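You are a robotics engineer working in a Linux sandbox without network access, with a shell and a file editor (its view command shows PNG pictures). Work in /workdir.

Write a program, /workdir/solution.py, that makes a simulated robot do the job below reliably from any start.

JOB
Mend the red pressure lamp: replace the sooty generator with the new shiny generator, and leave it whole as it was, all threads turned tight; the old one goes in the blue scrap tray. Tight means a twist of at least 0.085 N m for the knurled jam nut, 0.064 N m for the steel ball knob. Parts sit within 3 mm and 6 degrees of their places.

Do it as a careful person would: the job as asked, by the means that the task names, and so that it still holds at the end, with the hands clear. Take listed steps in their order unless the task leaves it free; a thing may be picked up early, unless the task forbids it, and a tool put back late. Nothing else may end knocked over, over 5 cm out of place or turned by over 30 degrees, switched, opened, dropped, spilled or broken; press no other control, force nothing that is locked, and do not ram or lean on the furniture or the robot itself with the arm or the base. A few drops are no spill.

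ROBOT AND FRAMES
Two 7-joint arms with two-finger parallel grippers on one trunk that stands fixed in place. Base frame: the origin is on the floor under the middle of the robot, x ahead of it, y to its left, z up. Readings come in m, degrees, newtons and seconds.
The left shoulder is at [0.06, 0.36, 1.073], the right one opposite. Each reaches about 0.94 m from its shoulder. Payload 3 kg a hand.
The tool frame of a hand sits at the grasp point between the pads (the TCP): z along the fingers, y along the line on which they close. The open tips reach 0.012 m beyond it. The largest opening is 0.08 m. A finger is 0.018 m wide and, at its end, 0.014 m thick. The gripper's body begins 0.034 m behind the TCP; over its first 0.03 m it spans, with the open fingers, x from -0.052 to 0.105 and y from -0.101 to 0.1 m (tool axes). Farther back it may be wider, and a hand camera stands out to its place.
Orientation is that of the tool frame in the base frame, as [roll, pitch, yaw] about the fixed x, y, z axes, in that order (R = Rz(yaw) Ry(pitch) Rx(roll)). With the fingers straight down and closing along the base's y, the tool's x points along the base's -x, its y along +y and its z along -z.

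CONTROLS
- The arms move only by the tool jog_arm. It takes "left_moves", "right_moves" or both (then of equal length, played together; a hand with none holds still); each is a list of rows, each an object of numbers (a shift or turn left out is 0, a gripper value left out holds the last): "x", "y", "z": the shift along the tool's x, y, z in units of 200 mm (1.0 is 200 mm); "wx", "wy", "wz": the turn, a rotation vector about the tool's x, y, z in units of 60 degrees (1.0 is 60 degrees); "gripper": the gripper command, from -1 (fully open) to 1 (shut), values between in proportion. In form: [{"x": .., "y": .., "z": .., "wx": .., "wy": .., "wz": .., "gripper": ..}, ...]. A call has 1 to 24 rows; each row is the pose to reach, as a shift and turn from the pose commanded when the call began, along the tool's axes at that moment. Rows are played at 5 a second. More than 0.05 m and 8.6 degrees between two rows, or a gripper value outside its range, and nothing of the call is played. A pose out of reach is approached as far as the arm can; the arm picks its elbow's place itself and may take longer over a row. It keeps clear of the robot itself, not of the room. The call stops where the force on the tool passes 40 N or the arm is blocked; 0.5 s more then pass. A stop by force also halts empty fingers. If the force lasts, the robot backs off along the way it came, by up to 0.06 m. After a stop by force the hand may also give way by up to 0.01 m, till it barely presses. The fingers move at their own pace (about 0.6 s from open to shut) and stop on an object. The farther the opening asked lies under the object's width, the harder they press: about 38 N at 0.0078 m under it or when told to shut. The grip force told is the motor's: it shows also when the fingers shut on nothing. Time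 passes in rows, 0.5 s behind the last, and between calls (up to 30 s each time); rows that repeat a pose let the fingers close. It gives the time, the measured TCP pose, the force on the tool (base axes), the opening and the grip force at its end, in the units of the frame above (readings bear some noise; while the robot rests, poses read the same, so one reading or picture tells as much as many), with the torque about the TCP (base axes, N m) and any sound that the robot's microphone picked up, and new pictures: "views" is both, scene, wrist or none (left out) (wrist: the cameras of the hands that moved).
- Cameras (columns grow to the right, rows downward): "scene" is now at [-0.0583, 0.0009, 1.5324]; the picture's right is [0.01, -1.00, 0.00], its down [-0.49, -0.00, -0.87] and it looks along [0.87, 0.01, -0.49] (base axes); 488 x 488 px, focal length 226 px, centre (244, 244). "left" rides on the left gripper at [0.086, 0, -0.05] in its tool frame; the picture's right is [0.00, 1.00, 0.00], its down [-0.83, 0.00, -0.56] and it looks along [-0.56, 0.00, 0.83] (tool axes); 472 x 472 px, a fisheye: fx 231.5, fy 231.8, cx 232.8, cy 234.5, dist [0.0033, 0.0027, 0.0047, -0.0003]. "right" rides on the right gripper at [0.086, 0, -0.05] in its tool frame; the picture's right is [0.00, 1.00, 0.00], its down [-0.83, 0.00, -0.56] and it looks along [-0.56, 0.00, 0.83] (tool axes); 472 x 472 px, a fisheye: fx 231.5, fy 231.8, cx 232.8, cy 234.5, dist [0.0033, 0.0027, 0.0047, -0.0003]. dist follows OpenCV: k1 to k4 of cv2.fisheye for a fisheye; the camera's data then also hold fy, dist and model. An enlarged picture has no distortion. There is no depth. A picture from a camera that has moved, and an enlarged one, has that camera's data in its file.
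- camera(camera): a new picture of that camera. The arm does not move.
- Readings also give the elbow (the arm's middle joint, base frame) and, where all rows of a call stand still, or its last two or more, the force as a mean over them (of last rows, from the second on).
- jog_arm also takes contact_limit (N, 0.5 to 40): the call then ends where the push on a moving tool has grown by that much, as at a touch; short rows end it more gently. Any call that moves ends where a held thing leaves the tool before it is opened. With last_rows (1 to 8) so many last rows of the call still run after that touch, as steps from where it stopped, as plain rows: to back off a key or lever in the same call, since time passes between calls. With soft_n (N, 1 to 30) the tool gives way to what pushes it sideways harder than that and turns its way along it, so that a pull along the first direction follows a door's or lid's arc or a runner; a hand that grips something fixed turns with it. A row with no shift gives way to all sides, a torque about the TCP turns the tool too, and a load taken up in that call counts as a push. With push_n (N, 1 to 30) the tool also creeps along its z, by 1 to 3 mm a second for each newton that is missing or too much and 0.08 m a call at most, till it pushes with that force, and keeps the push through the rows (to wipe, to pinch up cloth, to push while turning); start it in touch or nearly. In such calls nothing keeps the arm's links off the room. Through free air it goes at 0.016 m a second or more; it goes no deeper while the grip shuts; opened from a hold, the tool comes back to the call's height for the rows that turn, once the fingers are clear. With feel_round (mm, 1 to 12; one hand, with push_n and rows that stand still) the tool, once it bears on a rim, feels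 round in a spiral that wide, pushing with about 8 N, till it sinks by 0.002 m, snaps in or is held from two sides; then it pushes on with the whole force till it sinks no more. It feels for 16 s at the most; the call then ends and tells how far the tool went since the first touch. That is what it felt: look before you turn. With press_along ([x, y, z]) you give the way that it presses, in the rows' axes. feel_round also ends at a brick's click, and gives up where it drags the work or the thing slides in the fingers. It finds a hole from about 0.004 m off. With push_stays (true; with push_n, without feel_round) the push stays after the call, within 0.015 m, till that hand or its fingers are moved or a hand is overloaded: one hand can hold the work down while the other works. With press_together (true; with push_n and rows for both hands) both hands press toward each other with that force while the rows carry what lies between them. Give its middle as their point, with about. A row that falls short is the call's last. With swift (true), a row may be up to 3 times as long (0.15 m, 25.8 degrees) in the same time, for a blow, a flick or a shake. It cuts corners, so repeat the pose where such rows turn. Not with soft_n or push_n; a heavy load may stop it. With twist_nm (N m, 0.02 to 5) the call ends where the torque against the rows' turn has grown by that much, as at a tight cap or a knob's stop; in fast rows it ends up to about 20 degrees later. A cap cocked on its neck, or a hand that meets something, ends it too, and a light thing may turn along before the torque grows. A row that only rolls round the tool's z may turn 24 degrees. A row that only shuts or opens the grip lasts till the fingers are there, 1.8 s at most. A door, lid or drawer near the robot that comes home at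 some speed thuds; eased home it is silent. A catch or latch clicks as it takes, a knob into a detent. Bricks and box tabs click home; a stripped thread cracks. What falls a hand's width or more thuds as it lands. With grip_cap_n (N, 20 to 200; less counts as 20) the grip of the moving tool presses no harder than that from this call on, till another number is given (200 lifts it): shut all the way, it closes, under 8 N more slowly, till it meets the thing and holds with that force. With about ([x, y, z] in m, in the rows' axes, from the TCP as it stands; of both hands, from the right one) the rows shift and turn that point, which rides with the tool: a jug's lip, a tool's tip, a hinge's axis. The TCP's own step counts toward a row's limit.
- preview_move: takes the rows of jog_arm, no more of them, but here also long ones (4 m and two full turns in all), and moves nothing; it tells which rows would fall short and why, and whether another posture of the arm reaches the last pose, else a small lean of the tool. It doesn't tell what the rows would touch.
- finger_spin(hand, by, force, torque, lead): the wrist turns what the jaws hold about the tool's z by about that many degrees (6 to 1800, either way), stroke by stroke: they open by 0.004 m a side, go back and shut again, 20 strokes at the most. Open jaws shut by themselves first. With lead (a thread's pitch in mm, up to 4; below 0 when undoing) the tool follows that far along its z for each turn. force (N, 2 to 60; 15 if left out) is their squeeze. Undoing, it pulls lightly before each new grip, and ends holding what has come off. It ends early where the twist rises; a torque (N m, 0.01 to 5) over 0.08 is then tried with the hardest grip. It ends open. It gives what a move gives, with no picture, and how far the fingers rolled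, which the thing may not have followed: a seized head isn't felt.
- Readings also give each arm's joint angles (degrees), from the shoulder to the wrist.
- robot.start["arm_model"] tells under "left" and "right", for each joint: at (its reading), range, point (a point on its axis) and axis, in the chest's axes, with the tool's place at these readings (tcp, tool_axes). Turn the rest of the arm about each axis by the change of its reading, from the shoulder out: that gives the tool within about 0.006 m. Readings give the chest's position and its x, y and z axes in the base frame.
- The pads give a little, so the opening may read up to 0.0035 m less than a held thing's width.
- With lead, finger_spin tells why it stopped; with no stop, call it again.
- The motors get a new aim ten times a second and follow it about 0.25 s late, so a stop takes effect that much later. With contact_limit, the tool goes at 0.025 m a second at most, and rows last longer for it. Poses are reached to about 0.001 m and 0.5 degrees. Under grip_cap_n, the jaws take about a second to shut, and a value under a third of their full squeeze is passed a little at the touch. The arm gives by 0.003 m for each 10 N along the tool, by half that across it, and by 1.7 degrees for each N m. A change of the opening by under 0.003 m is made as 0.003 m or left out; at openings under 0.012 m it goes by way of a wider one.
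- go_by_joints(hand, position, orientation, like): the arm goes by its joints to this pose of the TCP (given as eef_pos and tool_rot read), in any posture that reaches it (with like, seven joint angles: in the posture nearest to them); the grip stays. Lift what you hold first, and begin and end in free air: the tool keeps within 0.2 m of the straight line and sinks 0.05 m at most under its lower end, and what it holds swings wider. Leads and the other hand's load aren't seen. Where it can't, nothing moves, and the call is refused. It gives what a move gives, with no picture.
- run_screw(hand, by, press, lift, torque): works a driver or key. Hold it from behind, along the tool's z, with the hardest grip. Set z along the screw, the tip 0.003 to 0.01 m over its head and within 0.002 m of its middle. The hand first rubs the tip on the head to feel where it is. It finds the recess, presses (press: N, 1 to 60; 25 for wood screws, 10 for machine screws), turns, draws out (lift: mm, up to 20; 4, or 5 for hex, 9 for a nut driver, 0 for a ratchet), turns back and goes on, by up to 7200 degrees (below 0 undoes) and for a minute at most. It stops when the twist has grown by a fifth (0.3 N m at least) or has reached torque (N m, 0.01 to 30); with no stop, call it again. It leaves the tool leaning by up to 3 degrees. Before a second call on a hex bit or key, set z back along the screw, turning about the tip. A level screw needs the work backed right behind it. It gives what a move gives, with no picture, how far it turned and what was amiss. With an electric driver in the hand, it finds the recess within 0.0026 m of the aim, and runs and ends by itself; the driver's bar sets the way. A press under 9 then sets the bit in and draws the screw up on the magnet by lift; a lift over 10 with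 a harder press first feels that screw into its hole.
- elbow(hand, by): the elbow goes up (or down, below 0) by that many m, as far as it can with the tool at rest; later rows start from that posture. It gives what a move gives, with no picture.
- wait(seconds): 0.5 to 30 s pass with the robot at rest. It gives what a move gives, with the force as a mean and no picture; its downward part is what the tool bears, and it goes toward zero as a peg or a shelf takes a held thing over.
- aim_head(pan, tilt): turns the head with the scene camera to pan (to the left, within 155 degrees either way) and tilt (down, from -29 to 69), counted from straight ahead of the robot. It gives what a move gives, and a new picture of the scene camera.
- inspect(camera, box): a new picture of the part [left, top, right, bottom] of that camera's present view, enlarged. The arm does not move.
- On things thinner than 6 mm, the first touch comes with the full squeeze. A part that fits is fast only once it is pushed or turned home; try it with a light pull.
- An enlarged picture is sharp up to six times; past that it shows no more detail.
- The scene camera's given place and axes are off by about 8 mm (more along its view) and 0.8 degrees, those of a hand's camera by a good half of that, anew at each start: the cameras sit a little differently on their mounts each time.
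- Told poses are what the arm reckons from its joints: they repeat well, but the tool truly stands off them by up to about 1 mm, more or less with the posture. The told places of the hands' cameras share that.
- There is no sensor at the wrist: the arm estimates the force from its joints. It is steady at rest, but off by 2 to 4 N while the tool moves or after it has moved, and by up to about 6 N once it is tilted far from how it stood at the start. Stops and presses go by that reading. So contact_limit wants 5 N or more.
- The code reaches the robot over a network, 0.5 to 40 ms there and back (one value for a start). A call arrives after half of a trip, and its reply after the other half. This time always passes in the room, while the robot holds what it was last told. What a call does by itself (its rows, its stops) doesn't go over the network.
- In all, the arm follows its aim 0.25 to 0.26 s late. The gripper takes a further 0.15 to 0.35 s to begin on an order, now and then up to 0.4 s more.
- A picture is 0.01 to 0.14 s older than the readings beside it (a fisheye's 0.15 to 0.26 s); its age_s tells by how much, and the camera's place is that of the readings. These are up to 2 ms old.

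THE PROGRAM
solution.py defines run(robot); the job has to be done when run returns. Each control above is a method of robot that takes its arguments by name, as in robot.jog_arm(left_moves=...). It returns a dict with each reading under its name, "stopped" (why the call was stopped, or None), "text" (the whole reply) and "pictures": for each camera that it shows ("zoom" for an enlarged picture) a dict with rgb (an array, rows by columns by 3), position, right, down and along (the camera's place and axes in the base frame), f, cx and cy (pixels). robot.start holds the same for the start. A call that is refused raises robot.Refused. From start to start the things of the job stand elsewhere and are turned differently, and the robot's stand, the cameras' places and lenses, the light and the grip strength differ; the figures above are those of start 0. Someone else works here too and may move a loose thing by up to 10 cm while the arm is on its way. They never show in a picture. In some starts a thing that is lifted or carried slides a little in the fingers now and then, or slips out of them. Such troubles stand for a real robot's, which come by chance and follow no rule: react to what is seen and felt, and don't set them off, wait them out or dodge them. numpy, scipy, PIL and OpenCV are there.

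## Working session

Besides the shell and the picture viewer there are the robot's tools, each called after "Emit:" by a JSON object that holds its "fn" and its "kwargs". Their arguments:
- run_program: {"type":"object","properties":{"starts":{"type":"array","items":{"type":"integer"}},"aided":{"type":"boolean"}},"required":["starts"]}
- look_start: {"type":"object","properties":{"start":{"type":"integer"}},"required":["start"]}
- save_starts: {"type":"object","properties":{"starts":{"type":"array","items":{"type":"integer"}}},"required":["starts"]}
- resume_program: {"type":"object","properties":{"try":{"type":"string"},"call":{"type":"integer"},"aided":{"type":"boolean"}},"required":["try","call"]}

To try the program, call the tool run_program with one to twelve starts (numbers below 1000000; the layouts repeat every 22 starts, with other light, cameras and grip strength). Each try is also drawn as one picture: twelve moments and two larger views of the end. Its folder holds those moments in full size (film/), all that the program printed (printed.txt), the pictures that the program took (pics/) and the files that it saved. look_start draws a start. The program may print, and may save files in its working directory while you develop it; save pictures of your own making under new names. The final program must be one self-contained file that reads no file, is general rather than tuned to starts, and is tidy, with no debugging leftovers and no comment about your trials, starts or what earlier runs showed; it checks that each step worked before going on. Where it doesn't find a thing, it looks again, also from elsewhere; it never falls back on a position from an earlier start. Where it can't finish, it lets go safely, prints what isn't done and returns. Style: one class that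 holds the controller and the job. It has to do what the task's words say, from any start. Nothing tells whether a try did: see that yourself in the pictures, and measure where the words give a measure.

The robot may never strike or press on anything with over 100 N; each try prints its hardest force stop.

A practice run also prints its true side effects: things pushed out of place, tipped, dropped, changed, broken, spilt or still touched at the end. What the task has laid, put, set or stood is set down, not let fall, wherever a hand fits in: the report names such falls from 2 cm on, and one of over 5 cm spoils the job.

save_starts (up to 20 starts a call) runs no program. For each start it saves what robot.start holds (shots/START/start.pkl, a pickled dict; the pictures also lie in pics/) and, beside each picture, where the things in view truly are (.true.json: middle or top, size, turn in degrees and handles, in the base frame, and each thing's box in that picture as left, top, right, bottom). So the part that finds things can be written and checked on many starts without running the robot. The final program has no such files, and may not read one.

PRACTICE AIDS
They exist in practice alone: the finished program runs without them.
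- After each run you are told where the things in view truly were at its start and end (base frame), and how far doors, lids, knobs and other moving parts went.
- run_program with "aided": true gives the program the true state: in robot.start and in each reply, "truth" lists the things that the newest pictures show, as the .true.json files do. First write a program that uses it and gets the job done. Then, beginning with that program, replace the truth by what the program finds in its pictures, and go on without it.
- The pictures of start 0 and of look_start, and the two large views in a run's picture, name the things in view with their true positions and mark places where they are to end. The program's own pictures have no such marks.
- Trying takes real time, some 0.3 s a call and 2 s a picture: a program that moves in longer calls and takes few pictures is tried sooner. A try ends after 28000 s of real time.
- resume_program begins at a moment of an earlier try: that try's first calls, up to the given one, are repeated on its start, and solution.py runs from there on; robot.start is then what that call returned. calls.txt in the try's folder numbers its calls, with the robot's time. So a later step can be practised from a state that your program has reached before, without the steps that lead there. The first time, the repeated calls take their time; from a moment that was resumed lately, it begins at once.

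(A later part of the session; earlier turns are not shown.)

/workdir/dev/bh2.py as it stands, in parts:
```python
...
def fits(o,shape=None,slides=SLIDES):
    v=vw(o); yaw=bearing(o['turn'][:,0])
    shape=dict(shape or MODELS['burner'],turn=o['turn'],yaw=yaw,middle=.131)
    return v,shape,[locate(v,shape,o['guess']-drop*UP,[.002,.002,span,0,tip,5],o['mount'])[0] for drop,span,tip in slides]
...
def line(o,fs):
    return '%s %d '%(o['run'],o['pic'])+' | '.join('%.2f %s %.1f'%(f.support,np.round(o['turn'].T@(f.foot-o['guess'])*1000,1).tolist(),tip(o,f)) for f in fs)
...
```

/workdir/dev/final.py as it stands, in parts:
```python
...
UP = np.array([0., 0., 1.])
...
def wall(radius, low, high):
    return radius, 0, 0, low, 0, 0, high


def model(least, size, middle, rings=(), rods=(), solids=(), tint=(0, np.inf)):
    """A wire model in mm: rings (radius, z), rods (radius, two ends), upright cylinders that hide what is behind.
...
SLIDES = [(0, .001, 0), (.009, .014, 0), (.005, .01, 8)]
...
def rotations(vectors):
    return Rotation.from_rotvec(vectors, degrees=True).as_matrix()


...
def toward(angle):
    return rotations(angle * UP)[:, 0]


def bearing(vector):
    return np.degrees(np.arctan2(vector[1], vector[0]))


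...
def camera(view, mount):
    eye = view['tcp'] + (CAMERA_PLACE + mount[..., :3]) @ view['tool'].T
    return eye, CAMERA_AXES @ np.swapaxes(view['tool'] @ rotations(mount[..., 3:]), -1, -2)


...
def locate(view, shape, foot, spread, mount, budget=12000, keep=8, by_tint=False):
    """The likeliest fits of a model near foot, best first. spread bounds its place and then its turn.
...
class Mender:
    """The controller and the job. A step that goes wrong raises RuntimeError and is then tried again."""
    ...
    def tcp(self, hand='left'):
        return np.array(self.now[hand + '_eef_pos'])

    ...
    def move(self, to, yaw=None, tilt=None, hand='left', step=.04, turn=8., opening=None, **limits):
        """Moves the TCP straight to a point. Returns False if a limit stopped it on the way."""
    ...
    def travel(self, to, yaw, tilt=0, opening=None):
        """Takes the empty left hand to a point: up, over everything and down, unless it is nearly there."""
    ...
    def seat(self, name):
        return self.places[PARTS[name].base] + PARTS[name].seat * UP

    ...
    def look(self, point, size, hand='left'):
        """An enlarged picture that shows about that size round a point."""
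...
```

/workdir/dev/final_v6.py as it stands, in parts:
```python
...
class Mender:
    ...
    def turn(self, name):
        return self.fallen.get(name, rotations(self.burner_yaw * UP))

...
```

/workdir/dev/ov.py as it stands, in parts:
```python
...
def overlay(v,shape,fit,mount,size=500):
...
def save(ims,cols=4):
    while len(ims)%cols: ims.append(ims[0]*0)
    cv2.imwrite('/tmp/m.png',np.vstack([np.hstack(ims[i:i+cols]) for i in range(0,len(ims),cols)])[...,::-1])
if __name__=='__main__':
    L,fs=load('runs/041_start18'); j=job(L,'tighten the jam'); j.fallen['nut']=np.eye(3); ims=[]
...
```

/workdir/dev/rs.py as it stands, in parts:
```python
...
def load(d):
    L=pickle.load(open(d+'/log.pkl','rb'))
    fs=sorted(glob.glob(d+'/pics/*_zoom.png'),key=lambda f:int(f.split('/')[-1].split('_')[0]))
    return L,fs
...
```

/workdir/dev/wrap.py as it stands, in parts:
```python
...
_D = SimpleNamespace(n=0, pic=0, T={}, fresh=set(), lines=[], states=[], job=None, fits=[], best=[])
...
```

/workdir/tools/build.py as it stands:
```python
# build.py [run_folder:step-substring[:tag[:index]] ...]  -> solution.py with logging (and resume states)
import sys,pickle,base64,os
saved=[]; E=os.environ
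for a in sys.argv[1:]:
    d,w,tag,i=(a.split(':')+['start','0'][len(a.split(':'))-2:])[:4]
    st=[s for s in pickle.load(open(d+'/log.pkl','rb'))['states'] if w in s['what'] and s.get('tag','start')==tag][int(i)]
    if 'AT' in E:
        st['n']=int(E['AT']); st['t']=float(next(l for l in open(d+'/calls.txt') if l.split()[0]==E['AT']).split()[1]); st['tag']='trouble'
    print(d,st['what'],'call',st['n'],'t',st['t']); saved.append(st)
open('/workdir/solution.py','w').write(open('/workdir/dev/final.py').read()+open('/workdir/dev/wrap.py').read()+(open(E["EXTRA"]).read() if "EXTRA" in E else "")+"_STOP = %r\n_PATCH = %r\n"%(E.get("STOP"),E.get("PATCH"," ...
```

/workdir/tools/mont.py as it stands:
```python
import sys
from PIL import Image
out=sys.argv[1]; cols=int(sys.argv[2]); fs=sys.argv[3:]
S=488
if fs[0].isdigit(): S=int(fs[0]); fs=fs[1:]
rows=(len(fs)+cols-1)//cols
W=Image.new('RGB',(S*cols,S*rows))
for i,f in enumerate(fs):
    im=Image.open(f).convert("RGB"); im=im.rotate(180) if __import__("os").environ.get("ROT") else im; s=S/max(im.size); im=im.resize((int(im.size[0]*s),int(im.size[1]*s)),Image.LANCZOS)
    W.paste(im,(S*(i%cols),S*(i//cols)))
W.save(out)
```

View /tmp/m.png

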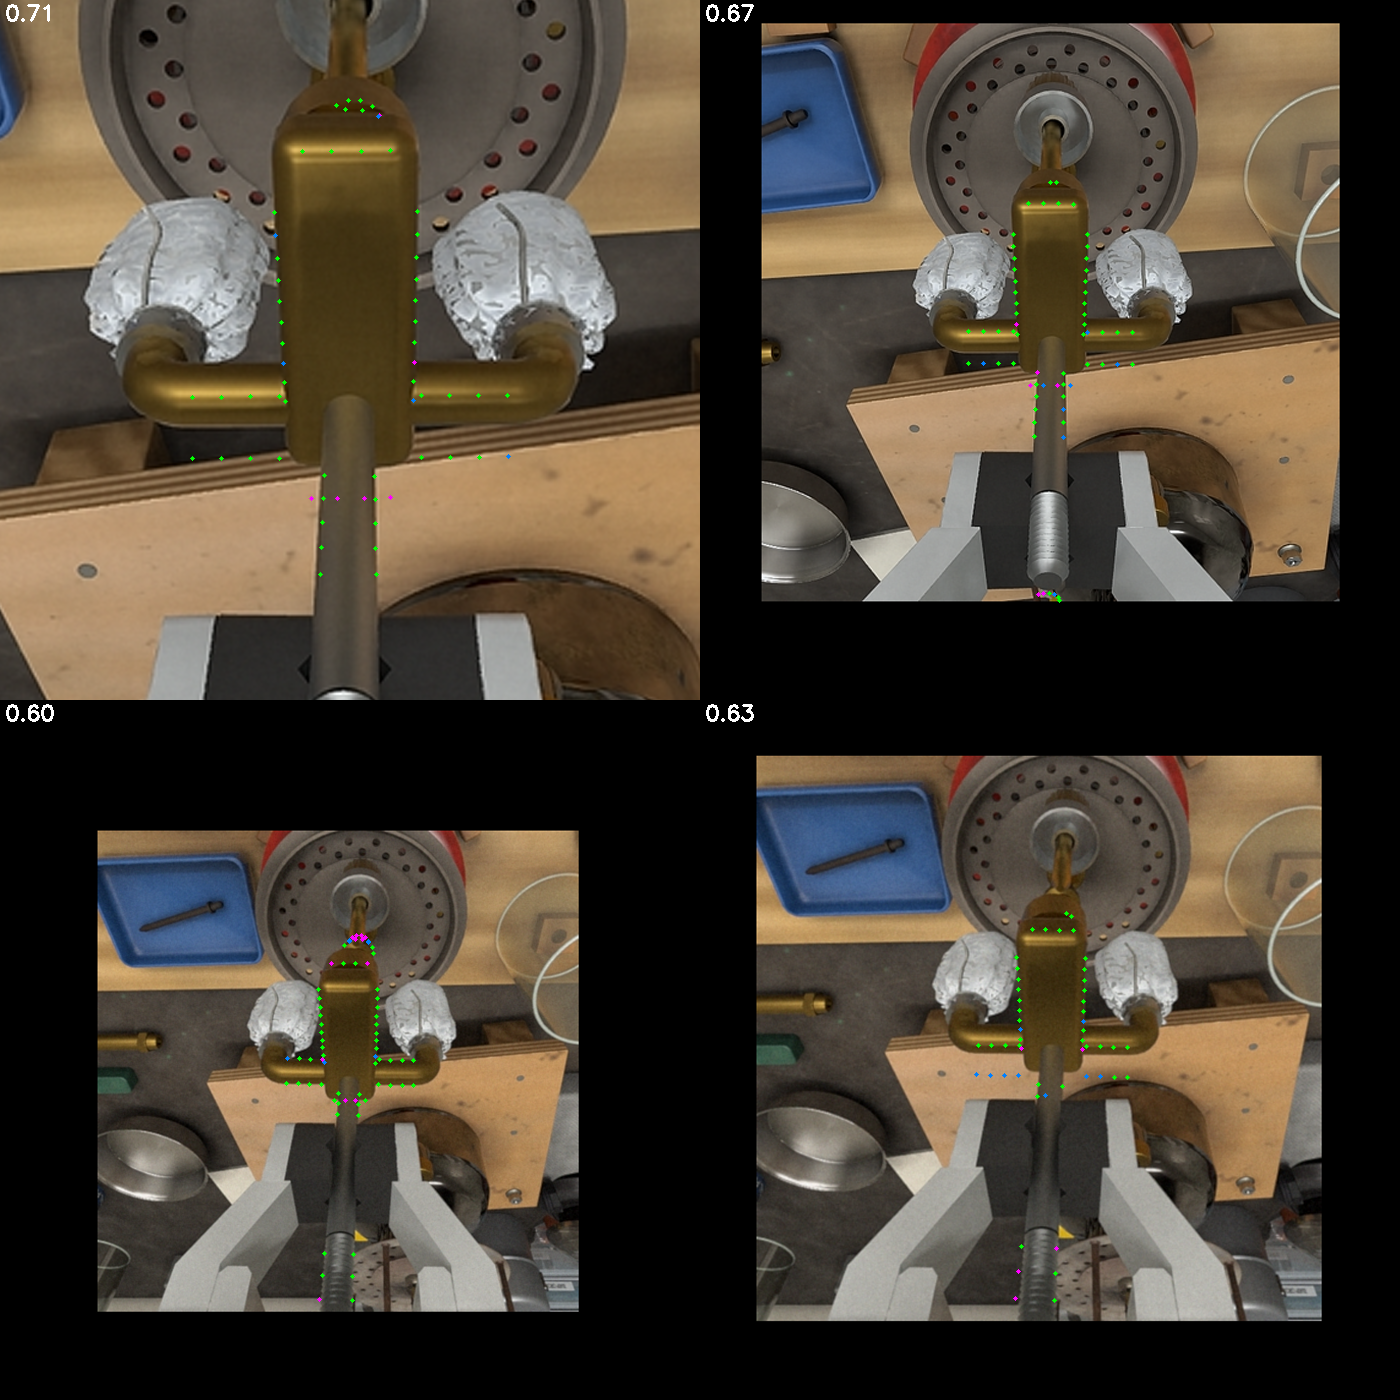

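```bash
cd /workdir; cat > /tmp/extra.py <<'E'


def _views(self):
    out = []
    foot = self.places['burner']
    for yaw, tilt, back, up in ((-90, -45, .06, .13), (-90, -30, .03, .16), (-140, -45, .06, .13), (-180, -45, .06, .13), (0, 0, 0, .176), (0, 30, .05, .18), (-90, 0, 0, .18), (60, 0, 0, .18)):
        self.travel(foot + up * UP + back * toward(yaw) * (1 if tilt < 0 else -1), yaw, tilt, .08)
        v = self.look(foot + .11 * UP, .11)
        out.append(dict(view=v, mount=self.mount, foot=foot, yaw=self.burner_yaw))
    _pickle.dump(out, open('views.pkl', 'wb'))
    raise SystemError


Mender.remove_burner = _views
E
EXTRA=/tmp/extra.py python3 tools/build.py "runs/051_start46:pull the burner"
```

```text
runs/051_start46 pull the burner call 112 t 346.0
```

Emit:
{"fn": "resume_program", "kwargs": {"try": "051_start46", "call": 112}}

```text
start 46: the program ran to its end; ended at 392 s after 40 calls; force stops 0; side effects: none; picture: runs/053_start46/film.png
truly, at the start (base frame, m): shiny generator middle [0.695, -0.025, 0.877], turned -90.0 degrees; preheater cup middle [0.728, 0.11, 0.984], turned -90.0 degrees; dusty glass globe middle [0.755, 0.11, 0.995], turned -90.0 degrees; red enamel hood middle [0.755, 0.11, 1.064], turned -90.0 degrees; knurled jam nut middle [0.728, 0.11, 0.963], turned -90.0 degrees; tarnished burner middle [0.742, 0.11, 1.024], turned -90.0 degrees; steel ball knob middle [0.755, 0.11, 1.103], turned -90.0 degrees; sooty generator middle [0.728, 0.11, 0.989], turned -90.0 degrees; scrap top [0.761, -0.067, 0.836], turned 92.0 degrees
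truly, at the end (base frame, m): shiny generator middle [0.695, -0.025, 0.877], turned -90.0 degrees; preheater cup middle [0.728, 0.11, 0.984], turned -90.0 degrees; dusty glass globe middle [0.81, 0.269, 0.882], turned -97.0 degrees; red enamel hood middle [0.708, 0.33, 0.858], turned -114.0 degrees; knurled jam nut middle [0.728, 0.11, 0.963], turned -90.0 degrees; tarnished burner middle [0.742, 0.11, 1.024], turned -90.0 degrees; steel ball knob middle [0.667, 0.215, 0.843], turned -166.0 degrees; sooty generator middle [0.728, 0.11, 0.989], turned -90.0 degrees; scrap top [0.761, -0.067, 0.836], turned 92.0 degrees; red lamp fount middle [0.754, 0.11, 0.896], turned -90.0 degrees; looped generator tube middle [1.03, 0.146, 1.069], turned -90.0 degrees; repair board middle [0.755, 0.11, 0.833], turned -90.0 degrees; lantern mantle middle [1.051, 0.13, 1.088], turned -90.0 degrees; lantern mantle middle [1.051, 0.174, 1.089], turned -90.0 degrees; lantern bail middle [1.07, 0.108, 1.003], turned to -0.0 degrees (shut 0.0, open 160.0); blue scrap tray middle [0.761, -0.067, 0.843], turned 92.0 degrees
truly, parts that move: fuel valve wheel turns from 0 (shut) to 180 (open) degrees: 0 at the start, 0 to 0 on the way, 0 at the end; lantern bail turns from 0 (shut) to 160 (open) degrees: -0 at the start, -0 to -0 on the way, -0 at the end; generator jam nut turns from 0 (shut) to 1440 (open) degrees: 0 at the start, 0 to 0 on the way, 0 at the end
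   (call 152)
calls 152 t 391.9
```

```bash
cd /workdir; cp dev/final.py solution.py; ls runs/053_start46; cat > dev/bv.py <<'E'
from ov import *
V=pickle.load(open('/workdir/runs/053_start46/views.pkl','rb'))
def rect(o,plane='y',k=8):
    # the picture laid onto the burner's plane y=0 (or x=0), with a 5 mm grid
    R=rotations(o['yaw']*UP); a=np.arange(-45,45,1/k); z=np.arange(165,65,-1/k); A,Z=np.meshgrid(a,z)
    P=np.dstack([A,0*A,Z] if plane=='y' else [0*A,A,Z])/1000@R.T+o['foot']
    eye,axes=camera(o['view'],o['mount']); s=(P-eye)@axes.T; px=s[...,:2]/s[...,2:]*o['view']['f']+o['view']['centre']
    im=cv2.remap(o['view']['rgb'],px.astype(np.float32),None,cv2.INTER_CUBIC)
    for x in range(-40,45,10):
        for zz in range(70,165,10):
            cv2.drawMarker(im,(int((x+45)*k),int((165-zz)*k)),(0,255,255),0,7,1)
            if x==-40: cv2.putText(im,str(zz),(2,int((165-zz)*k)),0,.45,(255,255,0),1)
            if zz==160: cv2.putText(im,str(x),(int((x+45)*k)-10,15),0,.45,(255,255,0),1)
    return im
if __name__=='__main__':
    for o in V: print(np.round((camera(o['view'],o['mount'])[0]-o['foot'])*1000),round(o['view']['f']))
    save([rect(V[0]),rect(V[3],'x'),rect(V[4],'x'),rect(V[5],'x')],2)
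E
cd dev; OMP_NUM_THREADS=1 python3 bv.py
```

```text
calls.txt
film
film.png
log.pkl
log.txt
pics
printed.txt
solution.py
views.pkl
[-30. -27. 229.] 469
[-12.  21. 255.] 591
[-30. -27. 237.] 518
[-41.  -1. 236.] 518
[-89.   1. 238.] 641
[-158.    3.  189.] 730
[  1.  89. 242.] 651
[-45. -76. 242.] 651
```

View /tmp/m.png

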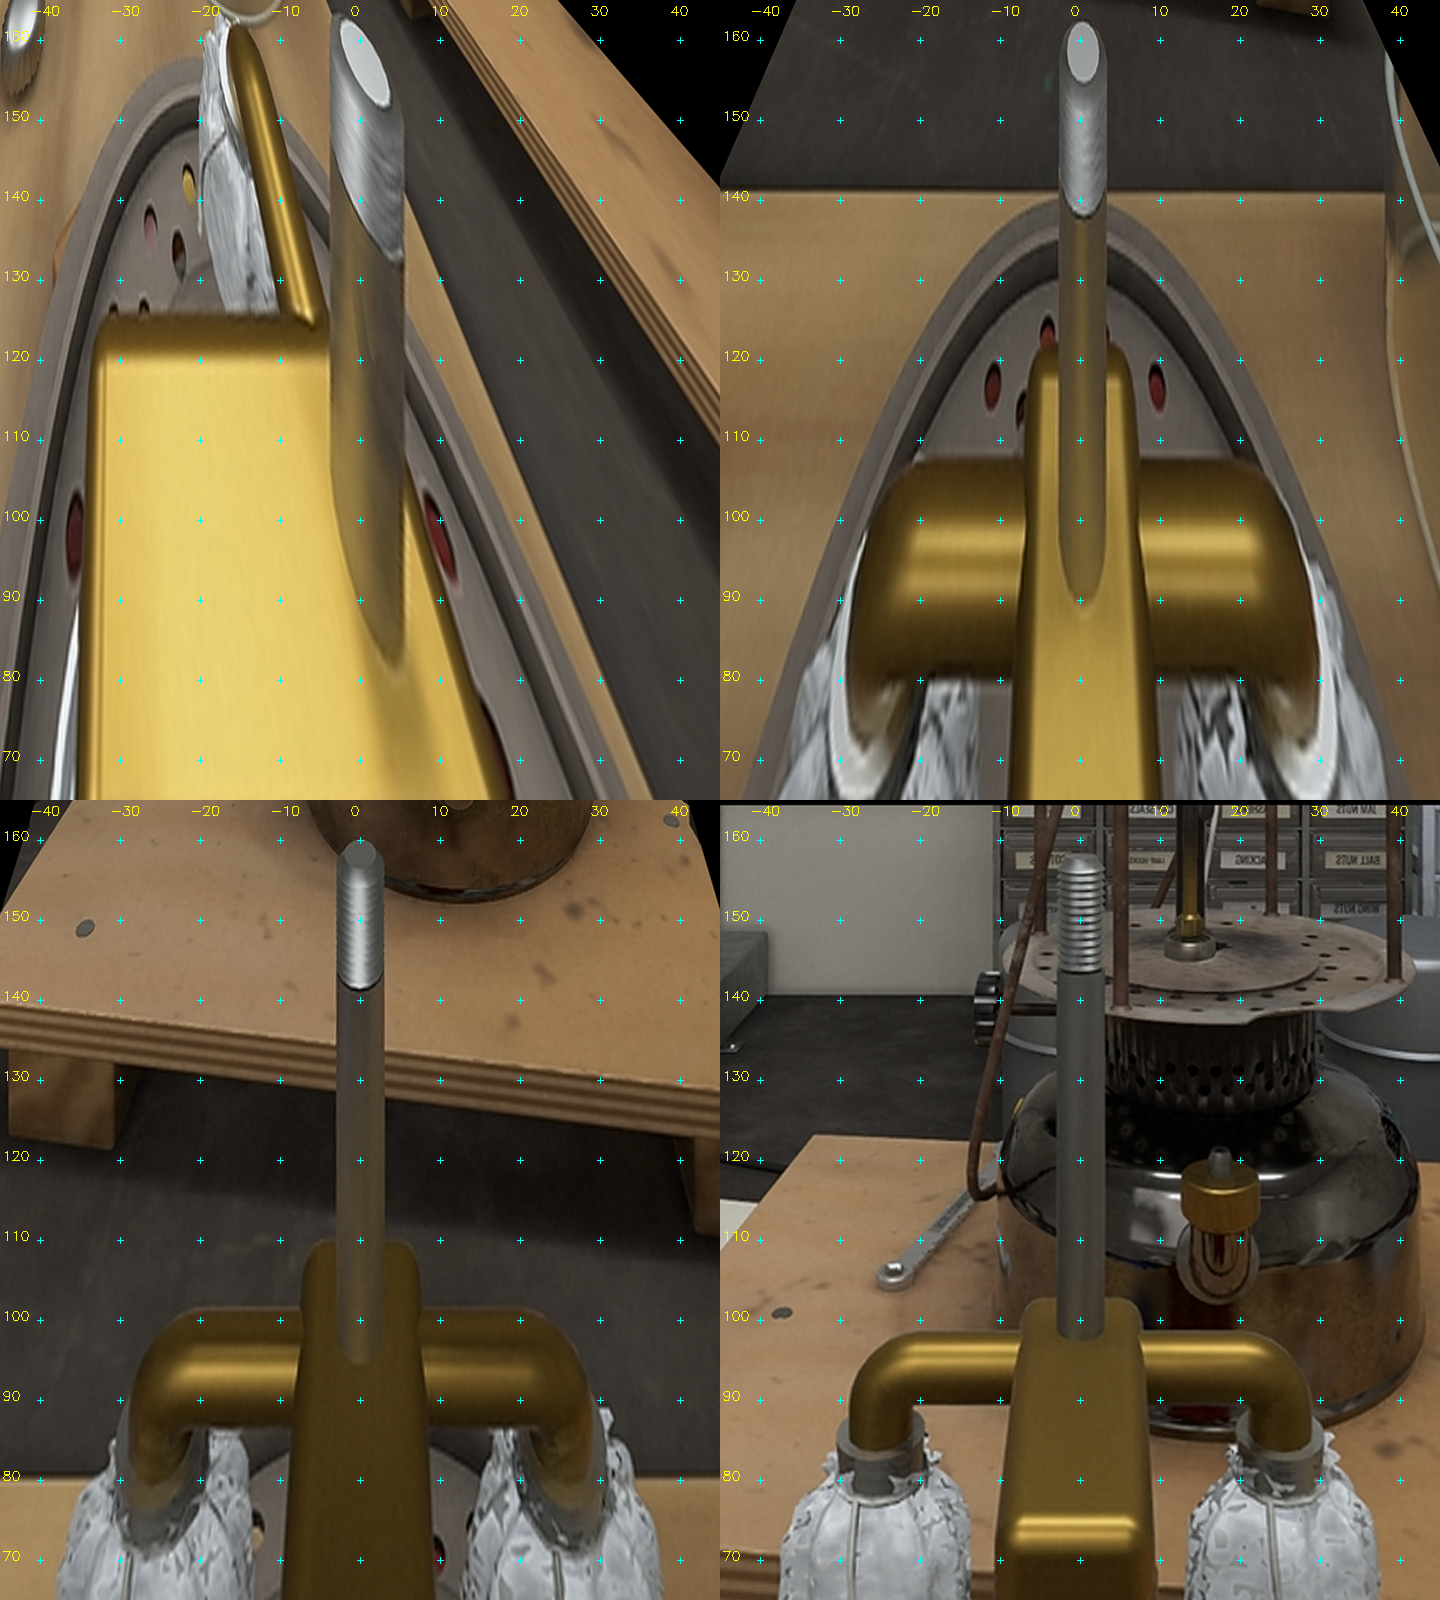

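```bash
cd /workdir; cat > dev/bh3.py <<'E'
from bh2 import *
import sys
def mk(kind):
    rings=[(2,158),(3,144.4),(3,99.3),(5.55,.6),(7.7,10.3)]
    rods=[wall(3,104,156),(0,8,-5.5,98.3,8,5.5,98.3),(0,-35,-5,88,-35,5,88)]+[(0,-32,y,97,-6,y,97) for y in (-7.8,7.8)]
    rods+=[(3.9,0,9*s,94.3,0,20*s,94.3) for s in (-1,1)]
    if kind>=1: rods+=[(3.9,0,21.5*s,94.1,0,24.8*s,90.8) for s in (-1,1)]
    if kind>=2: rods=rods[1:]+[wall(3,104,128)]
    if kind==3: rings=[r for r in rings if r[1]>50]
    return model(.35,130,110,rings=rings,rods=rods,solids=[(0,0,3,99,157),(0,0,5.55,0,86),(0,0,7.7,10.3,12),(-27,0,8,75,86),(-14,0,7,80,97)])
if __name__=='__main__':
    k=int(sys.argv[1]); M=mk(k); ims=[]
    for o in X+[o for o in D if o['run']=='045_start1']:
        v,shape,fs=fits(o,M); print(line(o,fs))
        if o['pic'] in (566,77,606,646): ims+=[overlay(v,shape,fs[2],o['mount'],700)]
    save(ims,2)
E
cd dev; (OMP_NUM_THREADS=1 python3 bh3.py 0 > /tmp/o0 &  OMP_NUM_THREADS=1 python3 bh3.py 1 >/tmp/o1; wait); cat /tmp/o0; echo; cat /tmp/o1
```

```text
050_start46 560 0.21 [1.1, 1.1, 0.2] -0.0 | 0.68 [-0.7, -0.1, -17.5] 0.0 | 0.60 [15.0, 0.1, -14.5] -6.7
050_start46 566 0.20 [-0.9, -0.4, -0.3] 0.0 | 0.67 [-1.1, -0.0, -17.4] 0.0 | 0.64 [0.1, 0.1, -12.9] -0.2
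050_start46 572 0.22 [0.3, -1.7, 0.1] -0.0 | 0.68 [-1.1, -0.3, -17.3] 0.0 | 0.62 [2.2, 0.1, -10.7] -1.2
050_start46 576 0.18 [0.4, -0.5, 0.1] 0.0 | 0.65 [-0.7, 0.1, -17.5] 0.0 | 0.64 [-1.2, 0.1, -12.9] 0.4
050_start46 582 0.24 [-1.6, -0.4, -0.3] 0.0 | 0.64 [-0.5, -0.2, -17.7] -0.0 | 0.57 [-11.5, -0.0, -13.0] 4.8
050_start46 695 0.26 [-0.9, -0.4, -0.2] 0.0 | 0.64 [-0.4, 0.0, -17.6] -0.0 | 0.66 [10.0, -0.0, -15.9] -4.6
050_start46 762 0.23 [-1.5, 0.4, -0.4] 0.0 | 0.63 [1.0, 0.2, -19.2] 0.0 | 0.59 [14.6, 0.1, -15.5] -6.4
050_start46 767 0.27 [-1.5, 0.6, -0.3] -0.0 | 0.63 [1.0, 0.2, -19.2] -0.0 | 0.60 [2.1, 0.1, -11.5] -0.8
050_start48 601 0.48 [-0.5, 0.0, -0.1] -0.0 | 0.52 [0.2, 0.0, 2.2] 0.0 | 0.65 [5.8, -0.1, 1.2] -2.6
050_start48 606 0.39 [-0.3, -0.3, -0.0] 0.0 | 0.46 [0.1, 0.1, 2.4] -0.0 | 0.56 [6.9, -0.0, 0.6] -3.1
050_start48 640 0.39 [-0.1, 0.2, -0.1] 0.0 | 0.44 [0.7, 0.1, -0.9] 0.0 | 0.70 [16.8, -0.0, -4.2] -7.5
050_start48 646 0.40 [0.1, -0.1, -0.0] -0.0 | 0.43 [1.0, 0.1, -1.1] 0.0 | 0.65 [20.8, 0.4, -6.5] -8.5
050_start48 655 0.36 [0.2, -0.0, -0.0] 0.0 | 0.41 [0.3, -0.0, -7.6] 0.0 | 0.68 [22.1, -0.2, -6.3] -9.1
050_start48 663 0.35 [0.1, 0.0, 0.0] -0.0 | 0.40 [0.5, 0.1, -0.5] -0.0 | 0.66 [21.8, 0.0, -6.3] -9.0
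045_start1 28 0.67 [0.1, -0.4, -0.1] -0.0 | 0.68 [-0.4, -0.4, 0.4] -0.0 | 0.64 [-1.2, -0.4, 0.3] 0.6
045_start1 29 0.80 [0.4, -0.0, -0.0] -0.0 | 0.81 [0.5, -0.0, -0.2] -0.0 | 0.82 [0.8, -0.0, 0.0] -0.3
045_start1 76 0.78 [-0.2, -0.1, -0.0] 0.0 | 0.79 [0.4, -0.1, -0.7] 0.0 | 0.79 [-1.2, -0.1, -0.2] 0.6
045_start1 77 0.62 [0.1, -0.0, -0.2] 0.0 | 0.66 [0.4, -0.0, -0.4] 0.0 | 0.66 [0.6, -0.0, -0.3] -0.2

050_start46 560 0.18 [1.1, 0.2, 0.2] -0.0 | 0.61 [-0.5, -0.0, -17.1] 0.0 | 0.57 [-5.7, -0.3, -15.4] 2.3
050_start46 566 0.19 [-2.0, 0.3, -0.4] -0.0 | 0.60 [-0.9, 0.0, -17.4] 0.0 | 0.55 [0.8, 0.1, -12.6] -0.7
050_start46 572 0.19 [0.8, -1.6, 0.3] -0.0 | 0.60 [-0.7, -0.2, -17.5] -0.0 | 0.58 [14.8, 0.4, -14.6] -6.5
050_start46 576 0.21 [0.3, -0.4, -0.0] 0.0 | 0.59 [-1.1, 0.1, -16.9] 0.0 | 0.55 [-11.6, -0.1, -12.8] 4.8
050_start46 582 0.21 [-1.3, 0.2, -0.2] -0.0 | 0.60 [-0.5, -0.0, -17.4] 0.0 | 0.56 [-16.5, -0.1, -10.7] 6.9
050_start46 695 0.22 [-1.3, -0.4, -0.3] 0.0 | 0.57 [-0.4, 0.0, -17.6] -0.0 | 0.63 [10.4, 0.1, -15.7] -4.9
050_start46 762 0.23 [-1.6, 0.4, -0.4] 0.0 | 0.60 [1.1, 0.1, -19.4] 0.0 | 0.53 [-1.5, 0.2, -16.1] 0.6
050_start46 767 0.25 [-2.1, -0.4, -0.5] 0.0 | 0.60 [1.1, 0.2, -19.4] -0.0 | 0.57 [-1.4, 0.1, -15.8] 0.5
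050_start48 601 0.44 [-0.5, 0.0, -0.0] -0.0 | 0.46 [0.2, -0.0, 2.2] 0.0 | 0.58 [6.7, 0.1, 0.8] -3.0
050_start48 606 0.39 [1.2, 0.1, 0.2] -0.0 | 0.44 [0.1, -0.2, 2.3] 0.0 | 0.56 [6.0, -0.3, 0.9] -2.7
050_start48 640 0.42 [0.3, 0.2, 0.0] 0.0 | 0.43 [0.6, 0.2, -0.5] 0.0 | 0.64 [18.7, -0.0, -5.8] -8.1
050_start48 646 0.42 [0.1, -0.0, 0.0] -0.0 | 0.47 [0.4, 0.2, -0.1] 0.0 | 0.63 [21.4, 0.4, -6.3] -8.8
050_start48 655 0.38 [0.6, 0.4, 0.3] -0.0 | 0.41 [0.2, -0.0, -7.6] 0.0 | 0.58 [20.1, -0.4, -6.9] -8.1
050_start48 663 0.38 [0.1, 0.0, 0.0] -0.0 | 0.41 [0.2, 0.1, -7.5] -0.0 | 0.60 [21.8, -0.0, -6.3] -9.0
045_start1 28 0.65 [0.0, -0.4, 0.1] -0.0 | 0.63 [0.3, -0.4, -0.3] -0.0 | 0.63 [0.7, -0.4, -0.1] -0.3
045_start1 29 0.75 [0.4, -0.0, 0.0] -0.0 | 0.76 [0.5, -0.1, -0.2] -0.0 | 0.75 [0.3, -0.0, 0.3] -0.1
045_start1 76 0.73 [-0.2, -0.1, -0.0] 0.0 | 0.74 [0.4, -0.2, -0.7] -0.0 | 0.73 [0.6, -0.1, -0.6] -0.2
045_start1 77 0.58 [-0.0, -0.1, 0.0] 0.0 | 0.61 [0.3, -0.0, -0.4] 0.0 | 0.62 [0.9, -0.0, -0.2] -0.4
```

```bash
cd /workdir; cat > dev/bh4.py <<'E'
from bh3 import *
M=mk(0); ims=[]
o=X[3]; v=vw(o); print(v['f'],v['rgb'].shape)
for d,t in (((-.7,.1,-17.5),0),((-11.6,-.1,-12.8),4.8)):
    shape=dict(M,turn=o['turn']@rotations([0,t,0]),yaw=bearing(o['turn'][:,0]),middle=.131)
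    f=locate(v,shape,o['guess']+o['turn']@d/1000,[.001,.001,.001,0,0,3],o['mount'])[0]; print(line(o,[f]))
    ims.append(overlay(v,shape,f,o['mount'],900))
save(ims,2)
E
cd dev; OMP_NUM_THREADS=1 python3 bh4.py
```

```text
473.9 (472, 472, 3)
050_start46 576 0.66 [-0.8, 0.1, -17.5] 0.0
050_start46 576 0.60 [-11.7, -0.1, -12.9] 4.8
```

View /tmp/m.png

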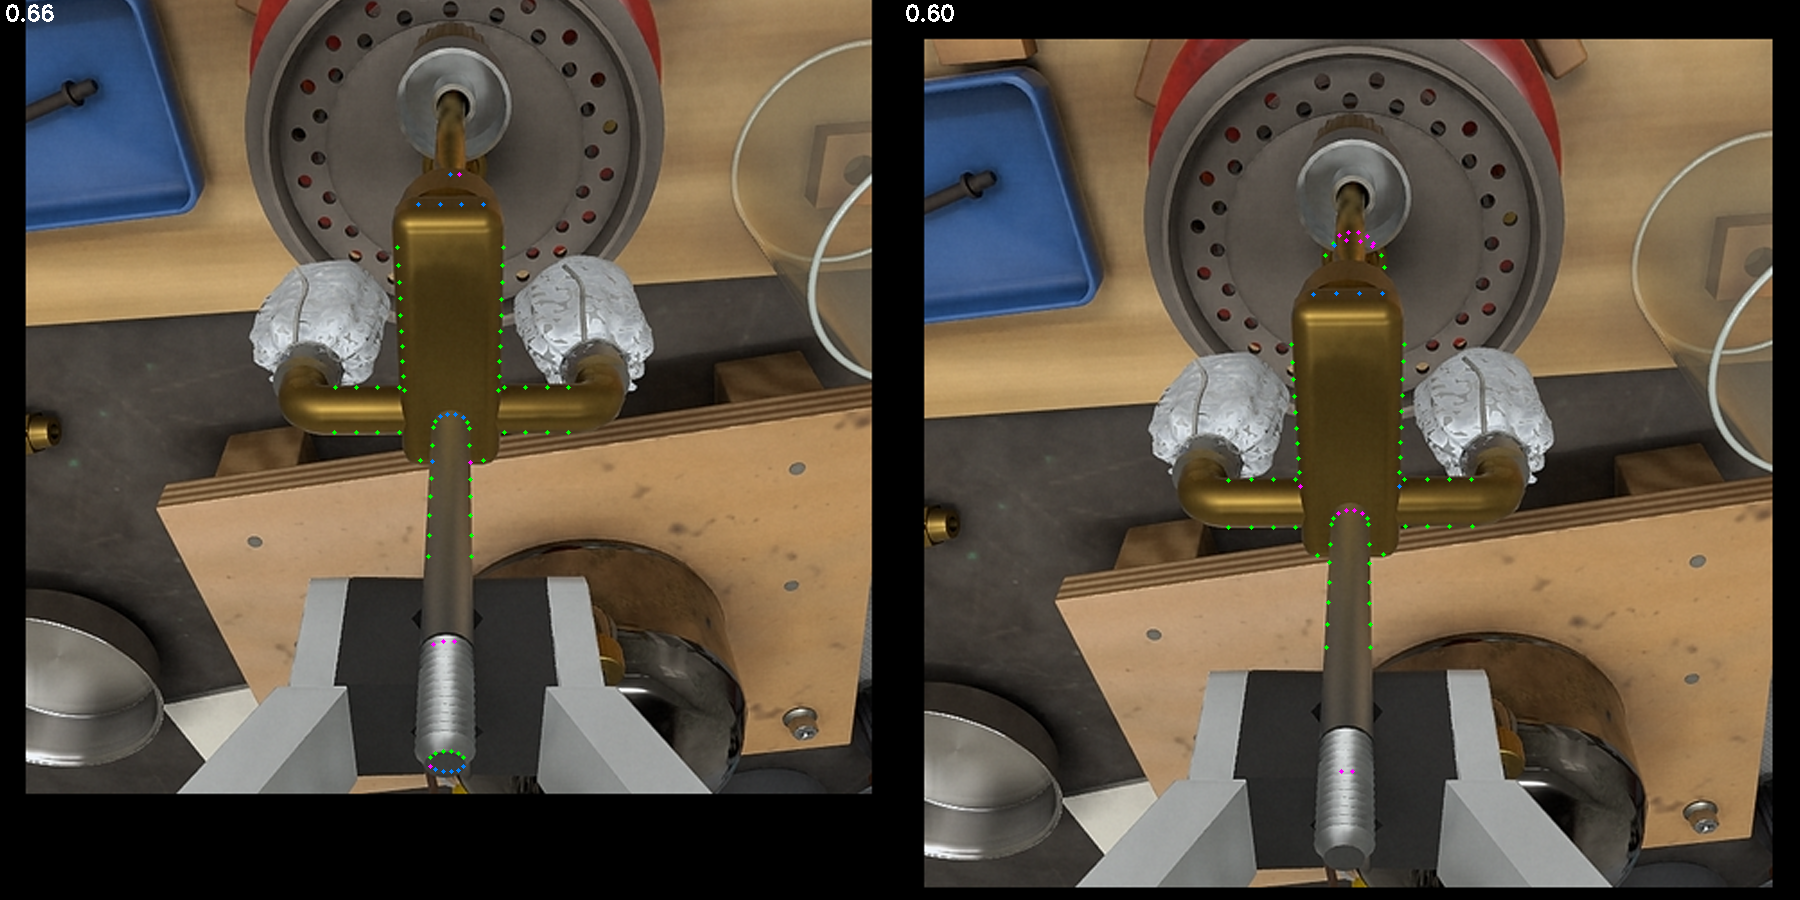

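```bash
cd /workdir; ls runs/052_start46/pics; cat > /tmp/c.py <<'E'
import sys; sys.path.insert(0,'/workdir/dev')
import json,glob,cv2,numpy as np
f=sorted(glob.glob('/workdir/runs/052_start46/pics/*_left.png'))[-1]; j=json.load(open(f[:-3]+'json')); print(f,{k:j[k] for k in j if k in('position','f','fy','cx','cy')})
z=json.load(open('/workdir/runs/050_start46/pics/572_zoom.json')); print(z['position'])
A=np.array([j[a] for a in ('right','down','along')]); B=np.array([z[a] for a in ('right','down','along')])
u,v=np.meshgrid(np.arange(472),np.arange(472)); r=np.dstack([(u-z['cx'])/z['f'],(v-z['cy'])/z['f'],np.ones_like(u)])@B@A.T
s=np.hypot(r[...,0],r[...,1]); th=np.arctan2(s,r[...,2]); th=th*(1+j['dist'][0]*th**2)
px=np.dstack([j['f']*th*r[...,0]/s+j['cx'],j['fy']*th*r[...,1]/s+j['cy']]).astype(np.float32)
cv2.imwrite('/tmp/m.png',cv2.resize(np.hstack([cv2.remap(cv2.imread(f),px,None,cv2.INTER_CUBIC),cv2.imread('/workdir/runs/050_start46/pics/572_zoom.png')]),None,fx=1.4,fy=1.4))
E
python3 /tmp/c.py
```

```text
572_left.json
572_left.png
/workdir/runs/052_start46/pics/572_left.png {'position': [0.669, 0.1146, 1.1471], 'f': 231.5, 'cx': 232.8, 'cy': 234.5, 'fy': 231.8}
[0.6689, 0.1147, 1.1471]
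```

View /tmp/m.png

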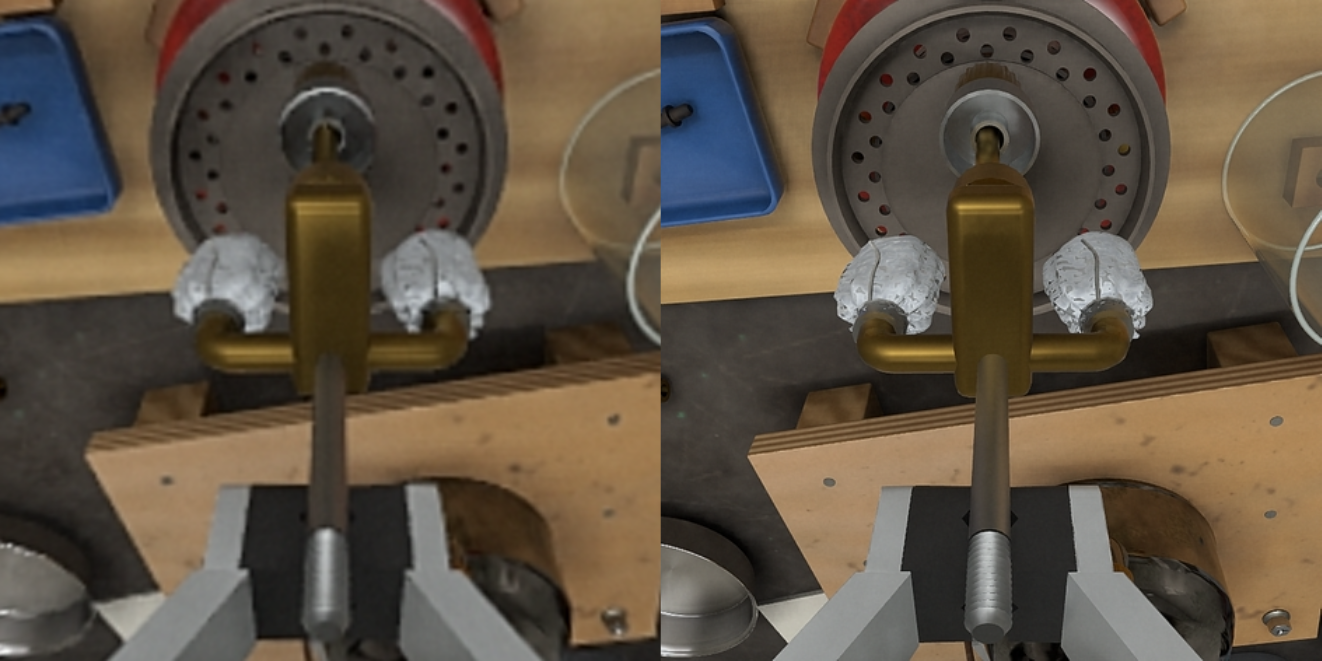

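```bash
cd /workdir; python3 - <<'E'
s=open('tools/build.py').read()
if "'T' in E" not in s:
    s=s.replace("    print(d,st['what']","    if 'T' in E:\n        st['n'],st['t']=int(E['T'].split(':')[0]),float(E['T'].split(':')[1]); st['tag']='lift'\n    print(d,st['what']")
    open('tools/build.py','w').write(s)
E
cat > /tmp/extra.py <<'E'


def _views(self):
    out = []
    def tr():
        print(self.now['time_s'], self.tcp(), self.now['left_ft_force'], _D.T.get('tarnished burner'))
    foot = self.seat('burner')
    self.at_rest = False
    out.append(dict(view=self.look(foot + .11 * UP, .14), mount=self.mount, foot=foot, yaw=self.burner_yaw)); tr()
    for yaw, tilt, back, up in ((70, 60, .11, .06), (70, 75, .12, .03)):
        self.move(foot + up * UP - back * toward(yaw), yaw, tilt, 'right')
        v = self.look(foot + .08 * UP, .2, 'right')
        out.append(dict(view=v, mount=self.mount * 0, foot=foot, yaw=self.burner_yaw)); tr()
    _pickle.dump(out, open('views.pkl', 'wb'))
    raise SystemError


Mender.fit_burner = _views
E
T=535:999.4 EXTRA=/tmp/extra.py python3 tools/build.py "runs/051_start46:fit the burner:lift"
```

```text
runs/051_start46 fit the burner call 535 t 999.4
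```

Emit:
{"fn": "resume_program", "kwargs": {"try": "050_start46", "call": 535, "aided": true}}

```text
start 46: the program ran to its end; ended at 1007 s after 8 calls; force stops 0; side effects: rl burner is still touched; picture: runs/054_start46/film.png
truly, at the start (base frame, m): shiny generator middle [0.695, -0.025, 0.877], turned -90.0 degrees; preheater cup middle [0.728, 0.11, 0.984], turned -90.0 degrees; dusty glass globe middle [0.755, 0.11, 0.995], turned -90.0 degrees; red enamel hood middle [0.755, 0.11, 1.064], turned -90.0 degrees; knurled jam nut middle [0.728, 0.11, 0.963], turned -90.0 degrees; tarnished burner middle [0.742, 0.11, 1.024], turned -90.0 degrees; steel ball knob middle [0.755, 0.11, 1.103], turned -90.0 degrees; sooty generator middle [0.728, 0.11, 0.989], turned -90.0 degrees; scrap top [0.761, -0.067, 0.836], turned 92.0 degrees
truly, at the end (base frame, m): shiny generator middle [0.727, 0.108, 0.989], turned -93.0 degrees; preheater cup middle [0.727, 0.109, 0.984], turned -93.0 degrees; dusty glass globe middle [0.81, 0.27, 0.882], turned -97.0 degrees; red enamel hood middle [0.707, 0.33, 0.858], turned -115.0 degrees; knurled jam nut middle [0.727, 0.108, 0.963], turned 43.0 degrees; tarnished burner middle [0.738, 0.109, 1.034], turned -94.0 degrees; steel ball knob middle [0.666, 0.214, 0.843], turned -165.0 degrees; sooty generator middle [0.764, -0.075, 0.84], turned -161.0 degrees; scrap top [0.762, -0.067, 0.836], turned 92.0 degrees; red lamp fount middle [0.754, 0.107, 0.896], turned -93.0 degrees; blue scrap tray middle [0.762, -0.067, 0.843], turned 92.0 degrees; repair board middle [0.755, 0.11, 0.833], turned -90.0 degrees; filler cap middle [0.963, 0.147, 0.968], turned -90.0 degrees; looped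 generator tube middle [1.03, 0.146, 1.069], turned -90.0 degrees; lantern mantle middle [1.051, 0.13, 1.088], turned -90.0 degrees; lantern mantle middle [1.051, 0.174, 1.089], turned -90.0 degrees
truly, parts that move: fuel valve wheel turns from 0 (shut) to 180 (open) degrees: 0 at the start, 0 to 0 on the way, 0 at the end; lantern bail turns from 0 (shut) to 160 (open) degrees: -0 at the start, -0 to -0 on the way, -0 at the end
1000.4 [0.7556 0.1073 1.0979] [1.9, -1.3, 1.4] {'name': 'tarnished burner', 'centre': [0.738, 0.109, 1.034], 'size': [0.075, 0.046, 0.158], 'yaw': -94.0, 'tilt': 5, 'foot_top_z': [0.953, 1.114]}
1004.1 [0.7555 0.1072 1.0979] [-0.4, -0.8, 0.0] {'name': 'tarnished burner', 'centre': [0.739, 0.109, 1.034], 'size': [0.075, 0.046, 0.158], 'yaw': -94.0, 'tilt': 5, 'foot_top_z': [0.953, 1.114]}
1006.8 [0.7554 0.1073 1.0979] [-1.0, -2.4, 0.1] {'name': 'tarnished burner', 'centre': [0.738, 0.109, 1.034], 'size': [0.075, 0.046, 0.158], 'yaw': -94.0, 'tilt': 5, 'foot_top_z': [0.953, 1.114]}
   (call 543)
calls 543 t 1006.8
```

```bash
cd /workdir; cp dev/final.py solution.py; python3 tools/mont.py /tmp/m.png 3 600 runs/054_start46/pics/*_zoom.png
```

```text
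(no output)
```

View /tmp/m.png

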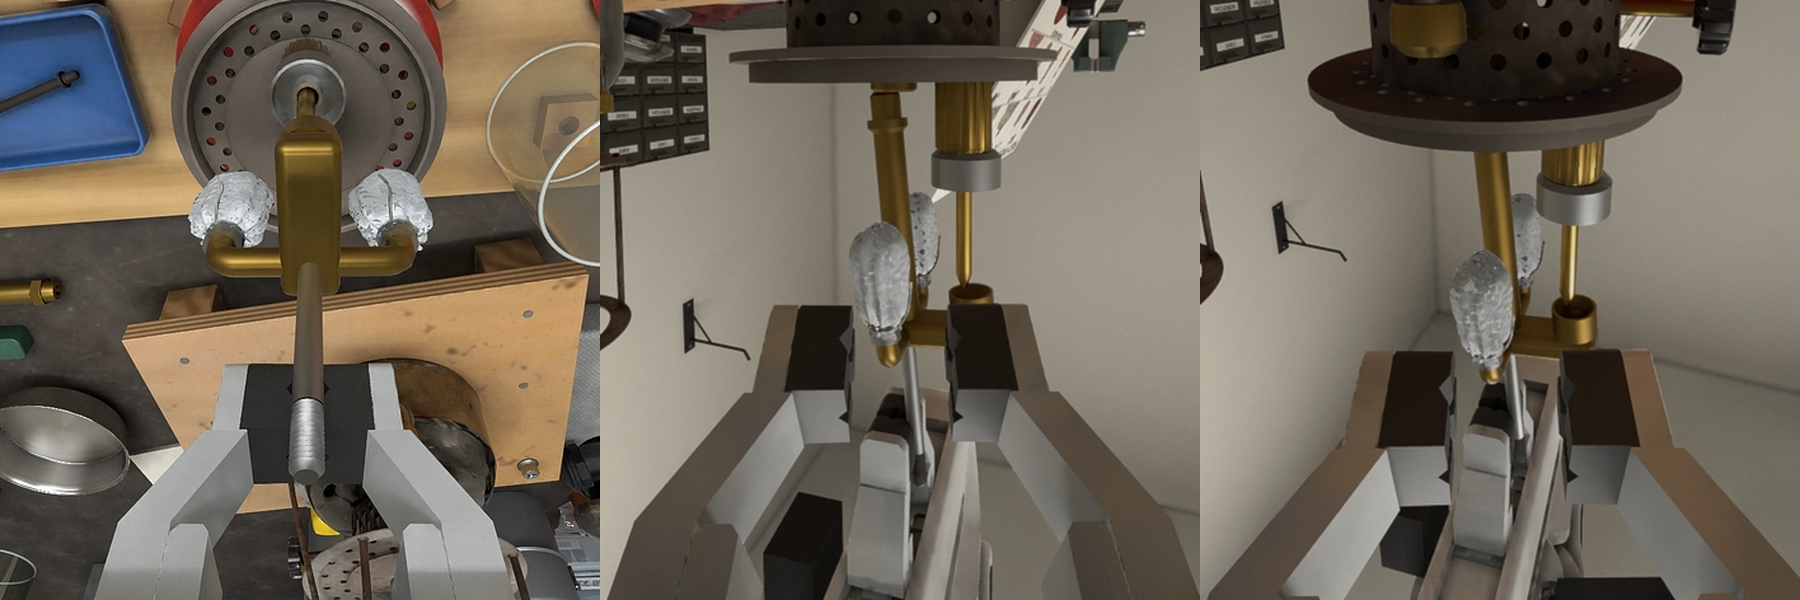

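```bash
cd /workdir; cat > dev/bh5.py <<'E'
from bh3 import *
M=mk(0); k=8
a=np.arange(-40,40,1/k); z=np.arange(165,35,-1/k); A,Z=np.meshgrid(a,z)
acc=0; n=0; E=0; keep=[]
for o in D:
    v,shape,(f,)=fits(o,M,SLIDES[:1])
    if f.support<.6 or np.linalg.norm(f.foot-o['guess'])>.0012: continue
    keep.append(o)
    # pose as the hand holds it, shifted only across the line of sight
    P=np.dstack([0*A,A,Z])/1000@f.turn.T+f.foot
    eye,axes=camera(v,o['mount']); s=(P-eye)@axes.T; px=(s[...,:2]/s[...,2:]*v['f']+v['centre']).astype(np.float32)
    im=cv2.remap(v['rgb'],px,None,cv2.INTER_CUBIC).astype(np.float32); acc=acc+im; n+=1
    g=cv2.GaussianBlur(np.log(im+25),(0,0),1.5); m=np.sqrt(sum(cv2.Sobel(g,cv2.CV_32F,*o_,scale=.125)**2 for o_ in((1,0),(0,1))).sum(2)); E=E+m/(m+.02)
    e=f.turn.T@(eye-f.foot)
print(n,len(D),e*1000)
pickle.dump((acc/n,E/n),open('/tmp/avg.pkl','wb'))
ims=[np.clip(acc/n*1.3,0,255).astype(np.uint8),cv2.cvtColor(np.clip(E/n*330,0,255).astype(np.uint8),cv2.COLOR_GRAY2RGB)]
for im in ims:
    for x in range(-30,40,10):
        for zz in range(40,165,10):
            cv2.drawMarker(im,(int((x+40)*k),int((165-zz)*k)),(0,255,255),0,7,1)
            if x==-30: cv2.putText(im,str(zz),(2,int((165-zz)*k)),0,.45,(255,255,0),1)
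save(ims,2)
E
cd dev; time OMP_NUM_THREADS=1 python3 bh5.py
```

```text
146 166 [-87.92982462   0.47899466 187.28772796]
real	0m21.661s
user	0m21.644s
sys	0m0.492s
```

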